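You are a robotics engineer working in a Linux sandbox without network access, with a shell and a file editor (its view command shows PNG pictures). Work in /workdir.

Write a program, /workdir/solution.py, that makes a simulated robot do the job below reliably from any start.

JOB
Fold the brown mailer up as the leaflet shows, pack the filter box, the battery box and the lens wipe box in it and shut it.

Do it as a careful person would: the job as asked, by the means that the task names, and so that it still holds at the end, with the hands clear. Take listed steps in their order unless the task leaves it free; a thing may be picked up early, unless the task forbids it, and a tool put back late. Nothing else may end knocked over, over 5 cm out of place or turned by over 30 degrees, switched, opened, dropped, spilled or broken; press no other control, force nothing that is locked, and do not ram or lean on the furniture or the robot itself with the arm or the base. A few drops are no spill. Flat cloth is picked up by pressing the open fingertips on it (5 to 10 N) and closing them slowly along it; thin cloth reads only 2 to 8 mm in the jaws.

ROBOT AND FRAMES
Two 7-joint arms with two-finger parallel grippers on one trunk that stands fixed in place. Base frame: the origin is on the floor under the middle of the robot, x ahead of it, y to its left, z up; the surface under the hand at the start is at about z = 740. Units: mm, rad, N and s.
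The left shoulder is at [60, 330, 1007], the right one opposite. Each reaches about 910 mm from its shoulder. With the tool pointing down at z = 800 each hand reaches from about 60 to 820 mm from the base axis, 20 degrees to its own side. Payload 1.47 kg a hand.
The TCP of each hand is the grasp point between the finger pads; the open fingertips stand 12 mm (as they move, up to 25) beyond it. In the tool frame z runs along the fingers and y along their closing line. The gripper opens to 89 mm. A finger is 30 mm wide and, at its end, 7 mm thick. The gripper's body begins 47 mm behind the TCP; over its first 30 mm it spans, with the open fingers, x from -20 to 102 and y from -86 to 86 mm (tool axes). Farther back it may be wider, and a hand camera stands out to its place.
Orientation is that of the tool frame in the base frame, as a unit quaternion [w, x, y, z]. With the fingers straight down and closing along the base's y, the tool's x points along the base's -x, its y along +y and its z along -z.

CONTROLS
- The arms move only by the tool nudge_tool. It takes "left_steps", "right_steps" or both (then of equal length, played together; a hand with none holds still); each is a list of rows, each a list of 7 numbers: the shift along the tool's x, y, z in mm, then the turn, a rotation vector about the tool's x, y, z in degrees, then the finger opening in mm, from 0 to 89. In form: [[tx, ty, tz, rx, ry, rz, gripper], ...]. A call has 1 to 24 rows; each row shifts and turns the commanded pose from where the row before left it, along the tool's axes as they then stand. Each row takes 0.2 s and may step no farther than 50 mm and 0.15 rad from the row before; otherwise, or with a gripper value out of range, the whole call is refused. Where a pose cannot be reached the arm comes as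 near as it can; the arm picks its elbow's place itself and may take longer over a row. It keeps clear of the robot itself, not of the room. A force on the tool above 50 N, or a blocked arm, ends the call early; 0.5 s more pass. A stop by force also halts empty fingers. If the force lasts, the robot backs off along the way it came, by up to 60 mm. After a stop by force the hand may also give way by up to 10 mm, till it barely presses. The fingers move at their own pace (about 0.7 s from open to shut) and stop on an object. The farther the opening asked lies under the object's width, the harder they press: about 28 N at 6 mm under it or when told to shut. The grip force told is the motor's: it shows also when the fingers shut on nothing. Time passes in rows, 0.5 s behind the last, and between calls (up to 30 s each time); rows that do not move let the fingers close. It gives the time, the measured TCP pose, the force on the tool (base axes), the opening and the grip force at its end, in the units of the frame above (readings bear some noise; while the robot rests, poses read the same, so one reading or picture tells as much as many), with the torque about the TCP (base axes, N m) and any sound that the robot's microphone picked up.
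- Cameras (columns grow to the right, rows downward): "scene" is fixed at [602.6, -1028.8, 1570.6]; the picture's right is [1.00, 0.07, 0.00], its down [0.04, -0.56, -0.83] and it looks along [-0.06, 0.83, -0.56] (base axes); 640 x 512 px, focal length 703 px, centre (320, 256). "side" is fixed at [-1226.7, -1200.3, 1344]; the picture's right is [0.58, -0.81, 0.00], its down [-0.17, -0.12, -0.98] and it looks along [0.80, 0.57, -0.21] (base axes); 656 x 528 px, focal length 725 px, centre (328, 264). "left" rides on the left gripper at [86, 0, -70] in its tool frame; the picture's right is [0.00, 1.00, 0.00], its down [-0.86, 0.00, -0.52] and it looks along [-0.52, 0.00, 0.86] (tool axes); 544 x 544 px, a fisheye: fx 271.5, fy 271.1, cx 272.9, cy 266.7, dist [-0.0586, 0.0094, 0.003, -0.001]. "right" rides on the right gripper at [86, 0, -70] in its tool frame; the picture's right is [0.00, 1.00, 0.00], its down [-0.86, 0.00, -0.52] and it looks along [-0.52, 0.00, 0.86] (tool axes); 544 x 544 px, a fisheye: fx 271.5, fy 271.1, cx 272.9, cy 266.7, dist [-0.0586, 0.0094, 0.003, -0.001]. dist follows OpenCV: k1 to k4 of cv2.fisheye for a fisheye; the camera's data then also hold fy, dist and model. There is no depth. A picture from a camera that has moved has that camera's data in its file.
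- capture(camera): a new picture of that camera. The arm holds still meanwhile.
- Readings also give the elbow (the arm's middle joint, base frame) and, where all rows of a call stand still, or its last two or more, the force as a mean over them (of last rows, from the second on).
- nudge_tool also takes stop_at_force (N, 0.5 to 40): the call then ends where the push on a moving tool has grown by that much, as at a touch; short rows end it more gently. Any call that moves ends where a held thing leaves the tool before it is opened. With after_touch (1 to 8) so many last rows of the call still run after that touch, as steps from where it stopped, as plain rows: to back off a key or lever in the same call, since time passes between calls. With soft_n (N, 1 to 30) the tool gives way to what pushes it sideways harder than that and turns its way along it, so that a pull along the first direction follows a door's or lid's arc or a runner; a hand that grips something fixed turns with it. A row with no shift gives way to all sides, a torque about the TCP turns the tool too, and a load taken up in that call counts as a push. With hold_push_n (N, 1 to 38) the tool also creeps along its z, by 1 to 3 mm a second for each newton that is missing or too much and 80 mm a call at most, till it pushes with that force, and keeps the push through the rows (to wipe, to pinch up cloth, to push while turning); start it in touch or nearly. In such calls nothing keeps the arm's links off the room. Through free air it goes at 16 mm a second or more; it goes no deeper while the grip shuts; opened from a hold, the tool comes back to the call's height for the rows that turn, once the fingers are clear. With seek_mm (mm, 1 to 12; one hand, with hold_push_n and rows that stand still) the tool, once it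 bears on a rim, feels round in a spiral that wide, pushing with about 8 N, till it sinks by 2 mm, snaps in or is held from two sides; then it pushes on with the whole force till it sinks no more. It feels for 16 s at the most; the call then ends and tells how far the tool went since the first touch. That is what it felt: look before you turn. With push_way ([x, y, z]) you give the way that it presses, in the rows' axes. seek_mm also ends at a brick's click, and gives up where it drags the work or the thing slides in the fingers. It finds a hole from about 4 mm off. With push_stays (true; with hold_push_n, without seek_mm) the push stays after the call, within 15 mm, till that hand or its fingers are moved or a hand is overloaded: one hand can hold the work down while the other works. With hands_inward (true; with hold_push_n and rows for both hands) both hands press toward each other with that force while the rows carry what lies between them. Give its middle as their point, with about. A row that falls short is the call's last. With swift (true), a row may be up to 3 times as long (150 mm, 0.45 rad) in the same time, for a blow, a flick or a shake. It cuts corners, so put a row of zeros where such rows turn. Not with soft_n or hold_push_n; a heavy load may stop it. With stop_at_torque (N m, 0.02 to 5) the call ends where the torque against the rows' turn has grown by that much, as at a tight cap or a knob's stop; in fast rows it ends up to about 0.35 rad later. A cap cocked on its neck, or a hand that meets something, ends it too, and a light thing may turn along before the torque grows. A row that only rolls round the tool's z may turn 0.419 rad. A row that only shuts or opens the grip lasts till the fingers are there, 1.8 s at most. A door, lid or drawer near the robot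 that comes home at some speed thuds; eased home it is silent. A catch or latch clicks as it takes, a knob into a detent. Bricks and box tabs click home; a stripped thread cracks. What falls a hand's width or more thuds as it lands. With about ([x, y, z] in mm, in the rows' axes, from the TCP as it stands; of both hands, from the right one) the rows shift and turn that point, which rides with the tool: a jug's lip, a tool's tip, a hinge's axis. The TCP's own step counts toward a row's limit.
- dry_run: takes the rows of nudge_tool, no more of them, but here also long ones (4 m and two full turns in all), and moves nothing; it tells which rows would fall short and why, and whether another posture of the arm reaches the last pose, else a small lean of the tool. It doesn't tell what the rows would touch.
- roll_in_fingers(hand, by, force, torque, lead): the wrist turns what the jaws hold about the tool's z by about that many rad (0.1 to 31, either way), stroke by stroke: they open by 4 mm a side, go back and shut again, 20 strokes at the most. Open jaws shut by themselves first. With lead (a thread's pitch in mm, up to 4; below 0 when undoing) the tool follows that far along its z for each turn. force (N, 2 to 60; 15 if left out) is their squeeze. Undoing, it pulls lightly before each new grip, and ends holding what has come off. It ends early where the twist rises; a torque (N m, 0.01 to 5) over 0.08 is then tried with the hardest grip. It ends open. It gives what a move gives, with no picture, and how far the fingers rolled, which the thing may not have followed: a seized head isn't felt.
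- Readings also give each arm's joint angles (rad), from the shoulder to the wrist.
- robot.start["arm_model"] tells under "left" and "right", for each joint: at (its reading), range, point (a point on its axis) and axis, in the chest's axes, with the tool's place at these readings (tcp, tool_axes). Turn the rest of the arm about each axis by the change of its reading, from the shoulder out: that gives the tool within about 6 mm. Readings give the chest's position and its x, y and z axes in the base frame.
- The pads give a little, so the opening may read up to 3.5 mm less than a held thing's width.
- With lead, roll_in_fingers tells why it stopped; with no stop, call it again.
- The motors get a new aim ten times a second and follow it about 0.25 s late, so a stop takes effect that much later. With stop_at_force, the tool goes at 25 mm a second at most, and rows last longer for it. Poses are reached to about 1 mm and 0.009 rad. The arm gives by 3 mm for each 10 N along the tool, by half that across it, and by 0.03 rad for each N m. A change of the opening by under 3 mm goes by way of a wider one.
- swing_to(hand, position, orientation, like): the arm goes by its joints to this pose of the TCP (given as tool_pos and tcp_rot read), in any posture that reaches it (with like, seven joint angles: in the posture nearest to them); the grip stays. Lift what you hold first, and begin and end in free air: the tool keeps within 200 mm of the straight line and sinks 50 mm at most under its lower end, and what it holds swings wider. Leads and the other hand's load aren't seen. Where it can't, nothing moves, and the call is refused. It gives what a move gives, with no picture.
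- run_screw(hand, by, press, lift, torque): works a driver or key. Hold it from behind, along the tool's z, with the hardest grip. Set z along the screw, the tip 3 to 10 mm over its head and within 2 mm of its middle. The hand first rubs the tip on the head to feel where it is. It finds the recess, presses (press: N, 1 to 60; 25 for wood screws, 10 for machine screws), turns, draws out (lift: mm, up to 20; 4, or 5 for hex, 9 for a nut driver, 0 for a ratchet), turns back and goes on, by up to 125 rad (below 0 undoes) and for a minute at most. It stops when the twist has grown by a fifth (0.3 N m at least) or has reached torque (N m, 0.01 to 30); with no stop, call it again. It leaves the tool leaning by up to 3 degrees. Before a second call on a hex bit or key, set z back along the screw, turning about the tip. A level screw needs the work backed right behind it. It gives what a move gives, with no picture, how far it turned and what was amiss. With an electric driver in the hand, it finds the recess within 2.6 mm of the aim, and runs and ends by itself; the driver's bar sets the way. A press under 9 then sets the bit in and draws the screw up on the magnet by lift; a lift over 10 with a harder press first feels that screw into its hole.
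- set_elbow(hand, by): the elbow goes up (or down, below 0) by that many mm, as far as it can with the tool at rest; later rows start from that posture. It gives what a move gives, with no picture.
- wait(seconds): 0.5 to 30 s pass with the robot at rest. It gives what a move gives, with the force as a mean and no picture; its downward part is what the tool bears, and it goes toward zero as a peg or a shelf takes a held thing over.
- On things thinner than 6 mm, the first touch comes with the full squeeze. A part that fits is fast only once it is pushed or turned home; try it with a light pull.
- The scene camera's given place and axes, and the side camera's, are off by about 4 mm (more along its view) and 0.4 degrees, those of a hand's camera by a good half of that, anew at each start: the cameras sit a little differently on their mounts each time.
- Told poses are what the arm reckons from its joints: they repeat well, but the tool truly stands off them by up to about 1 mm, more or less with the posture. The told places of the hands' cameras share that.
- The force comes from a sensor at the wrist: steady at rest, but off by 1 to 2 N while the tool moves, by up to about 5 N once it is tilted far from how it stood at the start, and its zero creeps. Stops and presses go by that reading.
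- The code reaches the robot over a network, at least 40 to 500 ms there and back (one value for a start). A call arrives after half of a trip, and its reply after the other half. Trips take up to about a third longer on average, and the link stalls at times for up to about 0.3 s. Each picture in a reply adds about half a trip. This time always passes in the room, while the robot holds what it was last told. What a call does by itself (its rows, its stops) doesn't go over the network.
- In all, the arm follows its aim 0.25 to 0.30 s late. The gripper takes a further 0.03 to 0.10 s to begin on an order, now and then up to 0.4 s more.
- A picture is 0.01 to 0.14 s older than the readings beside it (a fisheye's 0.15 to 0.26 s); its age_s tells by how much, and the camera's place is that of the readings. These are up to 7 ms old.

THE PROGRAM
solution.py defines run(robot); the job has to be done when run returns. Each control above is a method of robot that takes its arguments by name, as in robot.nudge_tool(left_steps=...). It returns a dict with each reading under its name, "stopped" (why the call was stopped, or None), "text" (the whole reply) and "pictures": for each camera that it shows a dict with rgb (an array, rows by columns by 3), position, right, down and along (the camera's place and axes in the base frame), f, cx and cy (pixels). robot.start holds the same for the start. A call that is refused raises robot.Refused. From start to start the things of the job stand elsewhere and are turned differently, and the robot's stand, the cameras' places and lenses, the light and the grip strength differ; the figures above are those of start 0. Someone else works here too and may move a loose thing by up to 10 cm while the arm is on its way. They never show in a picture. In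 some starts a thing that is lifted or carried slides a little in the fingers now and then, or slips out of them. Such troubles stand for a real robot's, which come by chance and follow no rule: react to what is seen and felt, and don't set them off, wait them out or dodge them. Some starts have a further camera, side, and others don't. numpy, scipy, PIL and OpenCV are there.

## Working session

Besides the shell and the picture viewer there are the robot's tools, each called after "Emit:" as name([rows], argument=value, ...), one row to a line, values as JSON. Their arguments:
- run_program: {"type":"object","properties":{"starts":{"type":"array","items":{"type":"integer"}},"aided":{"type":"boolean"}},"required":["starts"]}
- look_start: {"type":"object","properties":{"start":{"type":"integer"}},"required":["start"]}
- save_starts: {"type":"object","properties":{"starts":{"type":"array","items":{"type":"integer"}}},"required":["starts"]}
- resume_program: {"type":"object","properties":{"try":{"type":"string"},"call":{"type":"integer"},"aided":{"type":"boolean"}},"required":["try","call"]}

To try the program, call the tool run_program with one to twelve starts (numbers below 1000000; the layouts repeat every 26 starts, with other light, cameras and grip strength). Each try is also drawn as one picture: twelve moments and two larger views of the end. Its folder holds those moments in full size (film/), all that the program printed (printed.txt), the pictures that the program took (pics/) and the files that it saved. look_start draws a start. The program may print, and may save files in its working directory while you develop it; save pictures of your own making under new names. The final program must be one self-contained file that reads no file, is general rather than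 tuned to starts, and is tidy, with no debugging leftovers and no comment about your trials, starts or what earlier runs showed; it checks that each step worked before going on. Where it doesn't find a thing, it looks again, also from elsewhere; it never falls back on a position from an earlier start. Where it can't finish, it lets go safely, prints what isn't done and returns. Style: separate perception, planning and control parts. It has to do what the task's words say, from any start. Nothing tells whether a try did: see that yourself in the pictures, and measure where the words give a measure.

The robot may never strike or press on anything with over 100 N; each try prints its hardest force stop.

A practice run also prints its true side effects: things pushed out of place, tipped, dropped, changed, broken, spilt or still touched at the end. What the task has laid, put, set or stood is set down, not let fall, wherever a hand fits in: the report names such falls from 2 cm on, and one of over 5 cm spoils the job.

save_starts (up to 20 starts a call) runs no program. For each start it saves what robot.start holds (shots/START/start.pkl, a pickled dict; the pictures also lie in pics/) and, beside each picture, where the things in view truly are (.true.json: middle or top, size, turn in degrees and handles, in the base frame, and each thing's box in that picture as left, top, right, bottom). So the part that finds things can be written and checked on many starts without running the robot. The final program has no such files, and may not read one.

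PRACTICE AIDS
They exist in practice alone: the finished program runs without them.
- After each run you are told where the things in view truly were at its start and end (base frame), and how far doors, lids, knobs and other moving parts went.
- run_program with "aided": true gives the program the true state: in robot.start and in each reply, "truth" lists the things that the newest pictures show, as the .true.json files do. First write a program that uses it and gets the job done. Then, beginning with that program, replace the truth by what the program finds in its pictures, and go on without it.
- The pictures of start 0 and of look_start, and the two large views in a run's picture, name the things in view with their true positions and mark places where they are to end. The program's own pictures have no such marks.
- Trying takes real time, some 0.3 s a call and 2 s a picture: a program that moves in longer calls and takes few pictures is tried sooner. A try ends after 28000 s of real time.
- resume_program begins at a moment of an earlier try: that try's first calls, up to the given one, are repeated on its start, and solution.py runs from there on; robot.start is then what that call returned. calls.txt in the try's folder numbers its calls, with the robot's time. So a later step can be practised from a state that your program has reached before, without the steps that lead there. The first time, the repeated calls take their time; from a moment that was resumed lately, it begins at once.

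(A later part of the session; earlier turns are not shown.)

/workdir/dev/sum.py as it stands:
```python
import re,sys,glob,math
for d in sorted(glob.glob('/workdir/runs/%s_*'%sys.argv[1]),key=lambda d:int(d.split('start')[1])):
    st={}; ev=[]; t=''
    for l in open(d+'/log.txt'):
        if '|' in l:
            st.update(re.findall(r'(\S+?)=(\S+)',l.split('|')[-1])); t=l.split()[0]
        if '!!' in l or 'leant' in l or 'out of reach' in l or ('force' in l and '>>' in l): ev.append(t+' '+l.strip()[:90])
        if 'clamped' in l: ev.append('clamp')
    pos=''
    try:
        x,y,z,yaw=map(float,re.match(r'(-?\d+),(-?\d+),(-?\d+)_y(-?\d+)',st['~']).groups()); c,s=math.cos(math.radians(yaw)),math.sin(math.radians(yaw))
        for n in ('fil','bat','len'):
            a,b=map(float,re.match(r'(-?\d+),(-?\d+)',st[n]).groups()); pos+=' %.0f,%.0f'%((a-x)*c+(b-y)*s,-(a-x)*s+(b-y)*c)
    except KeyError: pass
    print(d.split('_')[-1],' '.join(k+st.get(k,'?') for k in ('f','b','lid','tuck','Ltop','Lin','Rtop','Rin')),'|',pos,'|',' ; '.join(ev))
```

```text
truly, at the start (base frame, mm): brown mailer middle [549.0, 68.0, 741.0], turned -100.0 degrees; filter box middle [512.0, 386.0, 748.0], turned -87.0 degrees; brown mailer inside top [553.0, 67.0, 743.0], turned -100.0 degrees; battery box middle [501.0, -334.0, 751.0], turned -26.0 degrees; lens wipe box middle [750.0, -157.0, 749.0], turned 161.0 degrees; brown mailer right inner wall middle [516.0, -129.0, 741.0], turned to 0.0 degrees (shut 90.0, open 0.0); brown mailer right wall top middle [522.0, -95.0, 741.0], turned to 0.0 degrees (shut 90.0, open 0.0); brown mailer right front ear middle [438.0, -37.0, 741.0], turned to -0.0 degrees (shut 90.0, open 0.0); brown mailer right outer wall middle [527.0,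 -60.0, 741.0], turned to 0.0 degrees (shut 90.0, open 0.0); brown mailer left front ear middle [480.0, 204.0, 741.0], turned to -0.0 degrees (shut 90.0, open 0.0); brown mailer front wall middle [458.0, 83.0, 741.0], turned to 0.0 degrees (shut 90.0, open 0.0); brown mailer left outer wall middle [571.0, 196.0, 741.0], turned to 0.0 degrees (shut 90.0, open 0.0); brown mailer right back ear middle [619.0, -68.0, 741.0], turned to 0.0 degrees (shut 90.0, open 0.0); brown mailer left wall top middle [577.0, 230.0, 741.0], turned to 0.0 degrees (shut 90.0, open 0.0); brown mailer left inner wall middle [583.0, 264.0, 741.0], turned to 0.0 degrees (shut 90.0, open 0.0); brown mailer left back ear middle [660.0, 173.0, 741.0], turned to 0.0 degrees (shut 90.0, open 0.0)
truly, at the end (base frame, mm): brown mailer middle [513.0, -25.0, 741.0], turned -85.0 degrees; filter box middle [494.0, -22.0, 751.0], turned -175.0 degrees; brown mailer inside top [516.0, -25.0, 743.0], turned -85.0 degrees; lens wipe box middle [530.0, -75.0, 752.0], turned -83.0 degrees; brown mailer left wall top middle [504.0, 69.0, 805.0], turned to 86.1 degrees (shut 90.0, open 0.0); brown mailer right wall top middle [521.0, -120.0, 805.0], turned to 89.6 degrees (shut 90.0, open 0.0); brown mailer left lid wing middle [506.0, 62.0, 781.0], turned to 87.9 degrees (shut 90.0, open 0.0); brown mailer right front ear middle [486.0, -123.0, 772.0], turned to 89.5 degrees (shut 90.0, open 0.0); brown mailer lid middle [515.0, -25.0, 804.0], turned to 91.2 degrees (shut 90.0, open 0.0); brown mailer right lid wing middle [522.0, -113.0, 781.0], turned to 88.2 degrees (shut 90.0, open 0.0); brown mailer left outer wall middle [504.0, 73.0, 773.0], turned to 89.6 degrees (shut 90.0, open 0.0); brown mailer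 left inner wall middle [504.0, 66.0, 774.0], turned to 94.3 degrees (shut 90.0, open 0.0); brown mailer right outer wall middle [521.0, -123.0, 773.0], turned to 89.6 degrees (shut 90.0, open 0.0); brown mailer right inner wall middle [521.0, -117.0, 774.0], turned to 90.5 degrees (shut 90.0, open 0.0); brown mailer tuck flap middle [455.0, -30.0, 775.0], turned to 88.2 degrees (shut 90.0, open 0.0); brown mailer front wall middle [451.0, -31.0, 773.0], turned to 88.7 degrees (shut 90.0, open 0.0)
truly, parts that move: brown mailer right inner wall turns from 90 (shut) to 0 (open) degrees: 0 at the start, 0 to 140.1 on the way, 90.5 at the end; brown mailer right wall top turns from 90 (shut) to 0 (open) degrees: 0 at the start, -2.5 to 93 on the way, 89.6 at the end; brown mailer right front ear turns from 90 (shut) to 0 (open) degrees: -0 at the start, -0.4 to 147 on the way, 89.5 at the end; brown mailer right outer wall turns from 90 (shut) to 0 (open) degrees: 0 at the start, -0.2 to 90.5 on the way, 89.6 at the end; brown mailer left front ear turns from 90 (shut) to 0 (open) degrees: -0 at the start, -1.8 to 144.7 on the way, 89.5 at the end; brown mailer front wall turns from 90 (shut) to 0 (open) degrees: 0 at the start, -0.1 to 135.7 on the way, 88.7 at the end; brown mailer left outer wall turns from 90 (shut) to 0 (open) degrees: 0 at the start, 0 to 90.5 on the way, 89.6 at the end; brown mailer right back ear turns from 90 (shut) to 0 (open) degrees: 0 at the start, -0.8 to 144 on the way, 89.6 at the end
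The mailer is folded, packed and shut.

start 97: the program ran to its end; ended at 1101 s after 434 calls; force stops 0; side effects: none; picture: runs/074_start97/film.png
truly, at the start (base frame, mm): brown mailer middle [456.0, 15.0, 741.0], turned -124.0 degrees; filter box middle [387.0, 400.0, 748.0], turned 101.0 degrees; brown mailer inside top [459.0, 13.0, 743.0], turned -124.0 degrees; battery box middle [572.0, -343.0, 751.0], turned -65.0 degrees; lens wipe box middle [349.0, -296.0, 749.0], turned 134.0 degrees; brown mailer left front ear middle [449.0, 168.0, 741.0], turned to -0.0 degrees (shut 90.0, open 0.0); brown mailer left outer wall middle [529.0, 123.0, 741.0], turned to 0.0 degrees (shut 90.0, open 0.0); brown mailer front wall middle [379.0, 67.0, 741.0], turned to 0.0 degrees (shut 90.0, open 0.0); brown mailer left wall top middle [548.0, 152.0, 741.0], turned to 0.0 degrees (shut 90.0, open 0.0); brown mailer left inner wall middle [568.0, 180.0, 741.0], turned to 0.0 degrees (shut 90.0, open 0.0); brown mailer right back ear middle [464.0, -138.0, 741.0], turned to 0.0 degrees (shut 90.0, open 0.0); brown mailer right inner wall middle [345.0, -150.0, 741.0], turned to 0.0 degrees (shut 90.0, open 0.0); brown mailer right wall top middle [364.0, -121.0, 741.0], turned to 0.0 degrees (shut 90.0, open 0.0); brown mailer right outer wall middle [383.0, -93.0, 741.0], turned to 0.0 degrees (shut 90.0, open 0.0); brown mailer right lid wing middle [548.0, -180.0, 741.0], turned to 0.0 degrees (shut 90.0, open 0.0); brown mailer left back ear middle [601.0, 65.0, 741.0], turned to 0.0 degrees (shut 90.0, open 0.0)
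truly, at the end (base frame, mm): brown mailer middle [489.0, -88.0, 741.0], turned -87.0 degrees; filter box middle [468.0, -86.0, 751.0], turned 3.0 degrees; brown mailer inside top [493.0, -88.0, 743.0], turned -87.0 degrees; battery box middle [496.0, -29.0, 754.0], turned -86.0 degrees; lens wipe box middle [503.0, -139.0, 752.0], turned 94.0 degrees; brown mailer left wall top middle [484.0, 7.0, 805.0], turned to 87.2 degrees (shut 90.0, open 0.0); brown mailer right wall top middle [495.0, -183.0, 805.0], turned to 88.7 degrees (shut 90.0, open 0.0); brown mailer left front ear middle [449.0, 5.0, 772.0], turned to 89.5 degrees (shut 90.0, open 0.0); brown mailer left lid wing middle [486.0, 0.0, 781.0], turned to 87.9 degrees (shut 90.0, open 0.0); brown mailer right front ear middle [460.0, -185.0, 772.0], turned to 89.5 degrees (shut 90.0, open 0.0); brown mailer right lid wing middle [496.0, -175.0, 781.0], turned to 88.8 degrees (shut 90.0, open 0.0); brown mailer lid middle [492.0, -88.0, 805.0], turned to 91.2 degrees (shut 90.0, open 0.0); brown mailer left outer wall middle [484.0, 10.0, 773.0], turned to 89.6 degrees (shut 90.0, open 0.0); brown mailer left inner wall middle [484.0, 4.0, 774.0], turned to 93.2 degrees (shut 90.0, open 0.0); brown mailer right outer wall middle [495.0, -186.0, 773.0], turned to 89.6 degrees (shut 90.0, open 0.0); brown mailer right inner wall middle [495.0, -179.0, 774.0], turned to 90.8 degrees (shut 90.0, open 0.0)
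truly, parts that move: brown mailer left front ear turns from 90 (shut) to 0 (open) degrees: -0 at the start, -2.5 to 147.6 on the way, 89.5 at the end; brown mailer left outer wall turns from 90 (shut) to 0 (open) degrees: 0 at the start, 0 to 90.5 on the way, 89.6 at the end; brown mailer front wall turns from 90 (shut) to 0 (open) degrees: 0 at the start, 0 to 136.4 on the way, 88.5 at the end; brown mailer left wall top turns from 90 (shut) to 0 (open) degrees: 0 at the start, -2.6 to 89.2 on the way, 87.2 at the end; brown mailer left inner wall turns from 90 (shut) to 0 (open) degrees: 0 at the start, 0 to 140.2 on the way, 93.2 at the end; brown mailer right back ear turns from 90 (shut) to 0 (open) degrees: 0 at the start, -0.7 to 143.6 on the way, 89.6 at the end; brown mailer right inner wall turns from 90 (shut) to 0 (open) degrees: 0 at the start, 0 to 139.9 on the way, 90.8 at the end; brown mailer right wall top turns from 90 (shut) to 0 (open) degrees: 0 at the start, -2 to 91.7 on the way, 88.7 at the end
The mailer is folded, packed and shut.

start 98: the program ran to its end; ended at 1223 s after 473 calls; force stops 0; side effects: none; picture: runs/074_start98/film.png
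truly, at the start (base frame, mm): brown mailer middle [582.0, 33.0, 741.0], turned 40.0 degrees; filter box middle [534.0, 376.0, 748.0], turned -154.0 degrees; brown mailer inside top [579.0, 36.0, 743.0], turned 40.0 degrees; battery box middle [524.0, -203.0, 751.0], turned 120.0 degrees; lens wipe box middle [677.0, -242.0, 749.0], turned 81.0 degrees; brown mailer tuck flap middle [408.0, 243.0, 741.0], turned to -0.0 degrees (shut 90.0, open 0.0); brown mailer lid middle [464.0, 175.0, 741.0], turned to -0.0 degrees (shut 90.0, open 0.0); brown mailer left inner wall middle [429.0, -94.0, 741.0], turned to 0.0 degrees (shut 90.0, open 0.0); brown mailer left lid wing middle [379.0, 106.0, 741.0], turned to 0.0 degrees (shut 90.0, open 0.0); brown mailer left wall top middle [455.0, -72.0, 741.0], turned to 0.0 degrees (shut 90.0, open 0.0); brown mailer right lid wing middle [549.0, 246.0, 741.0], turned to 0.0 degrees (shut 90.0, open 0.0); brown mailer left front ear middle [546.0, -116.0, 741.0], turned to -0.0 degrees (shut 90.0, open 0.0); brown mailer left outer wall middle [482.0, -50.0, 741.0], turned to 0.0 degrees (shut 90.0, open 0.0); brown mailer back wall middle [523.0, 105.0, 741.0], turned to -0.0 degrees (shut 90.0, open 0.0); brown mailer left back ear middle [429.0, 26.0, 741.0], turned to 0.0 degrees (shut 90.0, open 0.0); brown mailer right back ear middle [618.0, 182.0, 741.0], turned to 0.0 degrees (shut 90.0, open 0.0)
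truly, at the end (base frame, mm): brown mailer middle [506.0, -27.0, 741.0], turned -83.0 degrees; filter box middle [493.0, -24.0, 751.0], turned 97.0 degrees; brown mailer inside top [510.0, -27.0, 743.0], turned -83.0 degrees; battery box middle [517.0, 33.0, 754.0], turned -84.0 degrees; lens wipe box middle [530.0, -81.0, 752.0], turned 102.0 degrees; brown mailer left wall top middle [495.0, 67.0, 805.0], turned to 87.2 degrees (shut 90.0, open 0.0); brown mailer right wall top middle [517.0, -122.0, 805.0], turned to 89.1 degrees (shut 90.0, open 0.0); brown mailer left lid wing middle [496.0, 60.0, 782.0], turned to 87.9 degrees (shut 90.0, open 0.0); brown mailer left front ear middle [461.0, 63.0, 771.0], turned to 89.6 degrees (shut 90.0, open 0.0); brown mailer right front ear middle [483.0, -126.0, 771.0], turned to 89.6 degrees (shut 90.0, open 0.0); brown mailer lid middle [507.0, -27.0, 805.0], turned to 89.6 degrees (shut 90.0, open 0.0); brown mailer right lid wing middle [516.0, -115.0, 782.0], turned to 87.9 degrees (shut 90.0, open 0.0); brown mailer left outer wall middle [494.0, 70.0, 773.0], turned to 89.6 degrees (shut 90.0, open 0.0); brown mailer left inner wall middle [495.0, 64.0, 774.0], turned to 93.2 degrees (shut 90.0, open 0.0); brown mailer tuck flap middle [448.0, -34.0, 777.0], turned to 90.0 degrees (shut 90.0, open 0.0); brown mailer right inner wall middle [516.0, -119.0, 774.0], turned to 91.3 degrees (shut 90.0, open 0.0)
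truly, parts that move: brown mailer tuck flap turns from 90 (shut) to 0 (open) degrees: -0 at the start, -0 to 109.5 on the way, 90 at the end; brown mailer lid turns from 90 (shut) to 0 (open) degrees: -0 at the start, -0.3 to 93.2 on the way, 89.6 at the end; brown mailer left inner wall turns from 90 (shut) to 0 (open) degrees: 0 at the start, -0.1 to 140.3 on the way, 93.2 at the end; brown mailer left lid wing turns from 90 (shut) to 0 (open) degrees: 0 at the start, 0 to 88.7 on the way, 87.9 at the end; brown mailer left wall top turns from 90 (shut) to 0 (open) degrees: 0 at the start, -2.5 to 89.6 on the way, 87.2 at the end; brown mailer right lid wing turns from 90 (shut) to 0 (open) degrees: 0 at the start, -0.1 to 88.7 on the way, 87.9 at the end; brown mailer left front ear turns from 90 (shut) to 0 (open) degrees: -0 at the start, -2.4 to 143.6 on the way, 89.6 at the end; brown mailer left outer wall turns from 90 (shut) to 0 (open) degrees: 0 at the start, -0.1 to 90.5 on the way, 89.6 at the end
The mailer is folded, packed and shut.

start 99: the program ran to its end; ended at 1168 s after 457 calls; force stops 0; side effects: none; picture: runs/074_start99/film.png
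truly, at the start (base frame, mm): brown mailer middle [411.0, 175.0, 741.0], turned -131.0 degrees; filter box middle [457.0, 471.0, 748.0], turned -65.0 degrees; brown mailer inside top [414.0, 172.0, 743.0], turned -131.0 degrees; battery box middle [601.0, -195.0, 751.0], turned -2.0 degrees; lens wipe box middle [341.0, -225.0, 749.0], turned -31.0 degrees; brown mailer front wall middle [340.0, 235.0, 741.0], turned to 0.0 degrees (shut 90.0, open 0.0); brown mailer right back ear middle [401.0, 22.0, 741.0], turned to 0.0 degrees (shut 90.0, open 0.0); brown mailer left front ear middle [421.0, 328.0, 741.0], turned to -0.0 degrees (shut 90.0, open 0.0); brown mailer left outer wall middle [495.0, 274.0, 741.0], turned to 0.0 degrees (shut 90.0, open 0.0); brown mailer right lid wing middle [480.0, -29.0, 741.0], turned to 0.0 degrees (shut 90.0, open 0.0); brown mailer left wall top middle [518.0, 300.0, 741.0], turned to 0.0 degrees (shut 90.0, open 0.0); brown mailer back wall middle [482.0, 115.0, 741.0], turned to -0.0 degrees (shut 90.0, open 0.0); brown mailer right wall top middle [304.0, 50.0, 741.0], turned to 0.0 degrees (shut 90.0, open 0.0); brown mailer right inner wall middle [282.0, 24.0, 741.0], turned to 0.0 degrees (shut 90.0, open 0.0); brown mailer right outer wall middle [327.0, 76.0, 741.0], turned to 0.0 degrees (shut 90.0, open 0.0); brown mailer left back ear middle [560.0, 209.0, 741.0], turned to 0.0 degrees (shut 90.0, open 0.0)
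truly, at the end (base frame, mm): brown mailer middle [495.0, -31.0, 741.0], turned -86.0 degrees; filter box middle [477.0, -30.0, 751.0], turned 4.0 degrees; battery box middle [507.0, 29.0, 754.0], turned 94.0 degrees; lens wipe box middle [515.0, -83.0, 752.0], turned 96.0 degrees; brown mailer left wall top middle [488.0, 64.0, 805.0], turned to 89.6 degrees (shut 90.0, open 0.0); brown mailer right wall top middle [502.0, -126.0, 805.0], turned to 90.1 degrees (shut 90.0, open 0.0); brown mailer left front ear middle [454.0, 61.0, 771.0], turned to 89.6 degrees (shut 90.0, open 0.0); brown mailer left lid wing middle [490.0, 57.0, 781.0], turned to 87.9 degrees (shut 90.0, open 0.0); brown mailer right front ear middle [469.0, -128.0, 771.0], turned to 89.6 degrees (shut 90.0, open 0.0); brown mailer right lid wing middle [502.0, -119.0, 781.0], turned to 87.9 degrees (shut 90.0, open 0.0); brown mailer lid middle [497.0, -31.0, 804.0], turned to 90.5 degrees (shut 90.0, open 0.0); brown mailer left outer wall middle [488.0, 67.0, 773.0], turned to 89.6 degrees (shut 90.0, open 0.0); brown mailer left inner wall middle [488.0, 61.0, 774.0], turned to 90.8 degrees (shut 90.0, open 0.0); brown mailer right outer wall middle [502.0, -129.0, 773.0], turned to 89.6 degrees (shut 90.0, open 0.0); brown mailer right inner wall middle [502.0, -123.0, 773.0], turned to 90.3 degrees (shut 90.0, open 0.0); brown mailer tuck flap middle [437.0, -35.0, 775.0], turned to 89.1 degrees (shut 90.0, open 0.0)
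truly, parts that move: brown mailer front wall turns from 90 (shut) to 0 (open) degrees: 0 at the start, 0 to 135.8 on the way, 90.4 at the end; brown mailer right back ear turns from 90 (shut) to 0 (open) degrees: 0 at the start, -0.7 to 143.6 on the way, 89.5 at the end; brown mailer left front ear turns from 90 (shut) to 0 (open) degrees: -0 at the start, -1.9 to 149.8 on the way, 89.6 at the end; brown mailer left outer wall turns from 90 (shut) to 0 (open) degrees: 0 at the start, -0.1 to 90.5 on the way, 89.6 at the end; brown mailer right lid wing turns from 90 (shut) to 0 (open) degrees: 0 at the start, -0.2 to 89.2 on the way, 87.9 at the end; brown mailer left wall top turns from 90 (shut) to 0 (open) degrees: 0 at the start, -1.9 to 91.6 on the way, 89.6 at the end; brown mailer back wall turns from 90 (shut) to 0 (open) degrees: -0 at the start, -0.1 to 136.5 on the way, 89.9 at the end; brown mailer right wall top turns from 90 (shut) to 0 (open) degrees: 0 at the start, -2.7 to 93.3 on the way, 90.1 at the end
The mailer is folded, packed and shut.
```

```bash
cd /workdir; python3 dev/sum.py 074 | cut -c1-230; grep -h "inside filter\|set down" runs/074_start95/log.txt | cut -c1-150; for d in runs/074_*; do grep "inside filter" $d/log.txt | awk '{printf "%s,%s ", $6,$7}'; echo -n "| "; done; cp -r src /tmp/src_074
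```

```text
start88 f91 b90 lid90 tuck89 Ltop87 Lin93 Rtop85 Rin95 |  -2,-15 -59,18 52,18 | clamp
start89 f90 b91 lid90 tuck89 Ltop89 Lin91 Rtop89 Rin92 |  -4,-13 -57,18 53,17 | 
start90 f90 b91 lid91 tuck89 Ltop88 Lin93 Rtop88 Rin92 |  -4,-14 -59,18 55,15 | 
start91 f91 b90 lid90 tuck89 Ltop88 Lin92 Rtop89 Rin92 |  -3,-19 -58,13 53,11 | clamp
start92 f89 b91 lid91 tuck88 Ltop86 Lin94 Rtop88 Rin92 |  -1,-13 -56,16 55,17 | 
start93 f88 b91 lid91 tuck88 Ltop90 Lin90 Rtop90 Rin91 |  -5,-14 -58,19 52,18 | 
start94 f90 b90 lid90 tuck90 Ltop87 Lin93 Rtop86 Rin94 |  -7,-19 -60,20 52,15 | clamp
start95 f90 b91 lid90 tuck89 Ltop91 Lin90 Rtop89 Rin91 |  -4,-25 -58,14 54,11 | 901.8 !! TROUBLE a move was stopped: stopped in row 17 (right hand): the held thing left the too
start96 f89 b91 lid91 tuck88 Ltop86 Lin94 Rtop90 Rin91 |  -5,-19 -59,14 51,13 | 
start97 f89 b91 lid91 tuck88 Ltop87 Lin93 Rtop89 Rin91 |  -3,-21 -59,10 52,11 | 
start98 f90 b90 lid90 tuck90 Ltop87 Lin93 Rtop89 Rin91 |  -5,-13 -58,18 57,17 | clamp
start99 f90 b90 lid91 tuck89 Ltop90 Lin91 Rtop90 Rin90 |  -2,-18 -59,16 53,16 | clamp
 43.7 #17 set down [0.7 1.4 0.5] 47.6 | len=630,-432,749_y50
 68.7 #28 set down [0.2 0.  0.3] 43.9 | bat=509,-433,751_y-130
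854.5 #322 set down [-0.4  0.2 -0.2] 47.6 | len=532,-44,752_y91
965.0 #364 set down [0.  1.6 4.4] 43.9 | bat=532,-2,754_y-88_t1
1026.5 #387 set down [-3.1  1.  -0.5] 54.1 | fil=498,-26,752_y-88
1044.7 #395 inside filter box -4.1 -13.9 73.5 17.0 |
-2.3,-9.3 | -4.8,-8.0 | -3.5,-10.6 | -3.3,-10.1 | -0.8,-8.9 | -6.2,-8.2 | -6.4,-14.8 | -4.1,-13.9 | -5.6,-9.0 | -2.6,-11.9 | -3.9,-7.3 | -3.1,-11.7 | 
```

```bash
cd /workdir && ls && cat dev/build.sh && wc -l src/*.py
```

```text
dev
pics
runs
shots
solution.py
src
start0
#!/bin/bash
# build.sh [experiment]  -> solution.py   (no argument: the clean program, notes stripped)
cd /workdir
if [ -z "$1" ]; then cat src/[a-z]_*.py | grep -v "self\.note(" > solution.py; else cat src/[a-z]_*.py dev/hook.py dev/$1.py > solution.py; fi
python3 -c "compile(open('/workdir/solution.py').read(),'s','exec')"
  104 src/a_geom.py
  120 src/b_model.py
  338 src/c_see.py
  521 src/d_plan.py
  172 src/e_control.py
  620 src/f_job.py
 1875 total
```

```bash
cd /workdir && cat src/a_geom.py src/b_model.py
```

```text
"""Folds the brown mailer, packs the three small boxes in it and shuts it.

Parts: geometry and models, perception, planning, control, and the job itself.
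Lengths are in mm, forces in N, angles in degrees (joint angles in rad).
"""
import contextlib
import copy
import math
from collections import namedtuple

import cv2
import numpy as np
from scipy.spatial.transform import Rotation

# ---------------------------------------------------------------------------
# Geometry
# ---------------------------------------------------------------------------

HANDS = ("left", "right")
SIDE = {"left": -1.0, "right": 1.0}
END = {"front": -1.0, "back": 1.0}
OTHER = {"left": "right", "right": "left"}
X, Y, Z = np.eye(3)


class Trouble(Exception):
    """A step did not work and could not be put right."""


def vec(*values):
    return np.array(values, float)


def unit(v):
    return v / np.linalg.norm(v)


def sin(angle):
    return math.sin(math.radians(angle))


def cos(angle):
    return math.cos(math.radians(angle))


def wrap(angle, period=360.0):
    return (angle + period / 2) % period - period / 2


def ramp(t, ts, values):
    return float(np.interp(t, ts, values))


def spin(axis, angle):
    """Rotation matrix about a unit axis."""
    x, y, z = axis
    k = np.array([[0, -z, y], [z, 0, -x], [-y, x, 0]])
    return np.eye(3) + sin(angle) * k + (1 - cos(angle)) * k @ k


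def pose(position=(0, 0, 0), rotation=None):
    m = np.eye(4)
    m[:3, 3] = position
    if rotation is not None:
        m[:3, :3] = rotation
    return m


def about(point, axis, angle):
    """The motion that turns space about a line."""
    r = spin(axis, angle)
    return pose(np.asarray(point) - r @ point, r)


def inverse(m):
    return pose(-m[:3, :3].T @ m[:3, 3], m[:3, :3].T)


def carry(m, points):
    return np.asarray(points, float) @ m[:3, :3].T + m[:3, 3]


def rotvec(r):
    return Rotation.from_matrix(r).as_rotvec()


def blend(a, b, t):
    turn = Rotation.from_rotvec(t * rotvec(a[:3, :3].T @ b[:3, :3])).as_matrix()
    return pose(a[:3, 3] + t * (b[:3, 3] - a[:3, 3]), a[:3, :3] @ turn)


def apart(a, b):
    """Distance and angle between two poses."""
    return (float(np.linalg.norm(a[:3, 3] - b[:3, 3])),
            math.degrees(np.linalg.norm(rotvec(a[:3, :3].T @ b[:3, :3]))))


def flat_pose(x, y, yaw, z):
    return pose((x, y, z), spin(Z, yaw))


def yaw_of(m):
    return math.degrees(math.atan2(m[1, 0], m[0, 0]))


# ---------------------------------------------------------------------------
# Models: the mailer, the gripper, the arm
# ---------------------------------------------------------------------------
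# The mailer's frame lies on the table under the middle of its floor: x toward its
# right side wall, y toward its lid.

TABLE_TOP = 740.0
OPEN = 89.0
LEVER = 200.0
CARD = 3.0
MID = CARD / 2
FLOOR_X, FLOOR_Y, WALL = 98.3, 61.5, 63.0
EAR_X, EAR_END = 95.0, 151.5
ROLL_X, INNER_X, INNER_END = 161.5, 168.3, 229.5
LID_Y, TUCK_Y, TUCK_END = 124.4, 244.2, 301.0
WING_X, WING_END = 87.0, 141.0
RIM = 66.2

Item = namedtuple("Item", "width length height")
ITEMS = {"battery box": Item(44.0, 64.0, 22.0), "lens wipe box": Item(48.0, 68.0, 18.0),
         "filter box": Item(54.0, 54.0, 17.0)}


def mirrored(points):
    return [(-x, y) for x, y in reversed(points)]


def build_panels():
    """name: (parent, point on the crease, its axis, outline when flat)."""
    notch = [(11 * cos(a), -LID_Y + 11 * sin(a)) for a in (180, 135, 90, 45, 0)]
    tuck = [(83, TUCK_Y), (83, 283), (80.5, 292), (74, 298.5), (65, TUCK_END)]
    panels = {
        "floor": (None, None, None, [(-FLOOR_X, -FLOOR_Y), (FLOOR_X, -FLOOR_Y),
                                     (FLOOR_X, FLOOR_Y), (-FLOOR_X, FLOOR_Y)]),
        "front": ("floor", (0, -FLOOR_Y), -X, [(-EAR_X, -FLOOR_Y), (-EAR_X, -LID_Y), *notch,
                                               (EAR_X, -LID_Y), (EAR_X, -FLOOR_Y)]),
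        "back": ("floor", (0, FLOOR_Y), X, [(-EAR_X, FLOOR_Y), (EAR_X, FLOOR_Y),
                                            (EAR_X, LID_Y), (-EAR_X, LID_Y)]),
        "lid": ("back", (0, LID_Y), X, [(-WING_X, LID_Y), (WING_X, LID_Y),
                                        (WING_X, TUCK_Y), (-WING_X, TUCK_Y)]),
        "tuck": ("lid", (0, TUCK_Y), X, tuck + mirrored(tuck)),
    }
    ear = [(EAR_X, 63.5), (148, 64), (EAR_END, 68), (EAR_END, 107), (127, 120), (EAR_X, 123)]
    wing = [(WING_X, 126), (100, 129), (112, 138), (124, 152), (WING_END, 180),
            (WING_END, 219), (WING_X, 237)]
    right = {
        "back ear": ("back", EAR_X, ear),
        "front ear": ("front", EAR_X, [(x, -y) for x, y in reversed(ear)]),
        "wing": ("lid", WING_X, wing),
        "outer": ("floor", FLOOR_X, [(FLOOR_X, -62.5), (ROLL_X, -62.5), (ROLL_X, 62.5), (FLOOR_X, 62.5)]),
        "top": ("{} outer", ROLL_X, [(ROLL_X, -58.5), (INNER_X, -58.5), (INNER_X, 58.5), (ROLL_X, 58.5)]),
        "inner": ("{} top", INNER_X, [(INNER_X, -58.5), (INNER_END, -55.3), (INNER_END, 55.3), (INNER_X, 58.5)]),
    }
    for hand, s in SIDE.items():
        for name, (parent, x, outline) in right.items():
            panels[f"{hand} {name}"] = (parent.format(hand), (s * x, 0), -s * Y,
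                                        outline if s > 0 else mirrored(outline))
    return panels


PANELS = build_panels()


def panel_pose(name, folds):
    """The motion that takes a panel from flat to where these crease angles put it."""
    parent, point, axis, _ = PANELS[name]
    if parent is None:
        return np.eye(4)
    return panel_pose(parent, folds) @ about(vec(*point, MID), axis, folds.get(name, 0.0))


def tip_reach(opening):
    """How far the fingertips stand beyond the TCP."""
    return math.sqrt(55.0 ** 2 - (opening / 2 - 9.0) ** 2) - 30.0


def finger_thickness(above_tip):
    return 7.0 + 0.42 * above_tip


class Arm:
    """Kinematics of one arm, in the base frame."""

    def __init__(self, start, hand):
        model = start["arm_model"][hand]
        chest = pose(start["chest position"], np.array(start["chest axes"], float).T)
        self.zero = np.array(model["at"])
        self.low, self.high = np.array(model["range"]).T
        self.points = carry(chest, model["point"])
        self.axes = np.array([unit(chest[:3, :3] @ a) for a in model["axis"]])
        turn = Rotation.from_matrix(np.array(model["tool_axes"]).T).as_matrix()
        self.tool = chest @ pose(model["tcp"], turn)

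    def forward(self, joints):
        """The tool's pose, the joints' places and their axes."""
        m, points, axes = np.eye(4), [], []
        for point, axis, turn in zip(self.points, self.axes, np.degrees(joints - self.zero)):
            points.append(m[:3, :3] @ point + m[:3, 3])
            axes.append(m[:3, :3] @ axis)
            m = m @ about(point, axis, turn)
        return m @ self.tool, np.array(points), np.array(axes)

    def reach(self, joints):
        """The tool's pose, the joints' places, and how the joints move the tool."""
        tool, points, axes = self.forward(joints)
        return tool, points, np.vstack([np.cross(axes, tool[:3, 3] - points).T, LEVER * axes.T])

    def solve(self, goal, joints, rounds=40):
        """The nearest joint angles that reach a pose, and by how much they miss it."""
        joints = np.array(joints, float)
        for _ in range(rounds):
            tool, _, jac = self.reach(joints)
            miss = np.r_[goal[:3, 3] - tool[:3, 3], LEVER * rotvec(goal[:3, :3] @ tool[:3, :3].T)]
            if np.linalg.norm(miss) < 0.3:
                break
            step = jac.T @ np.linalg.solve(jac @ jac.T + 25 * np.eye(6), miss)
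            joints = np.clip(joints + step * min(1.0, 0.4 / np.abs(step).max()), self.low, self.high)
        return joints, float(np.linalg.norm(miss))
```

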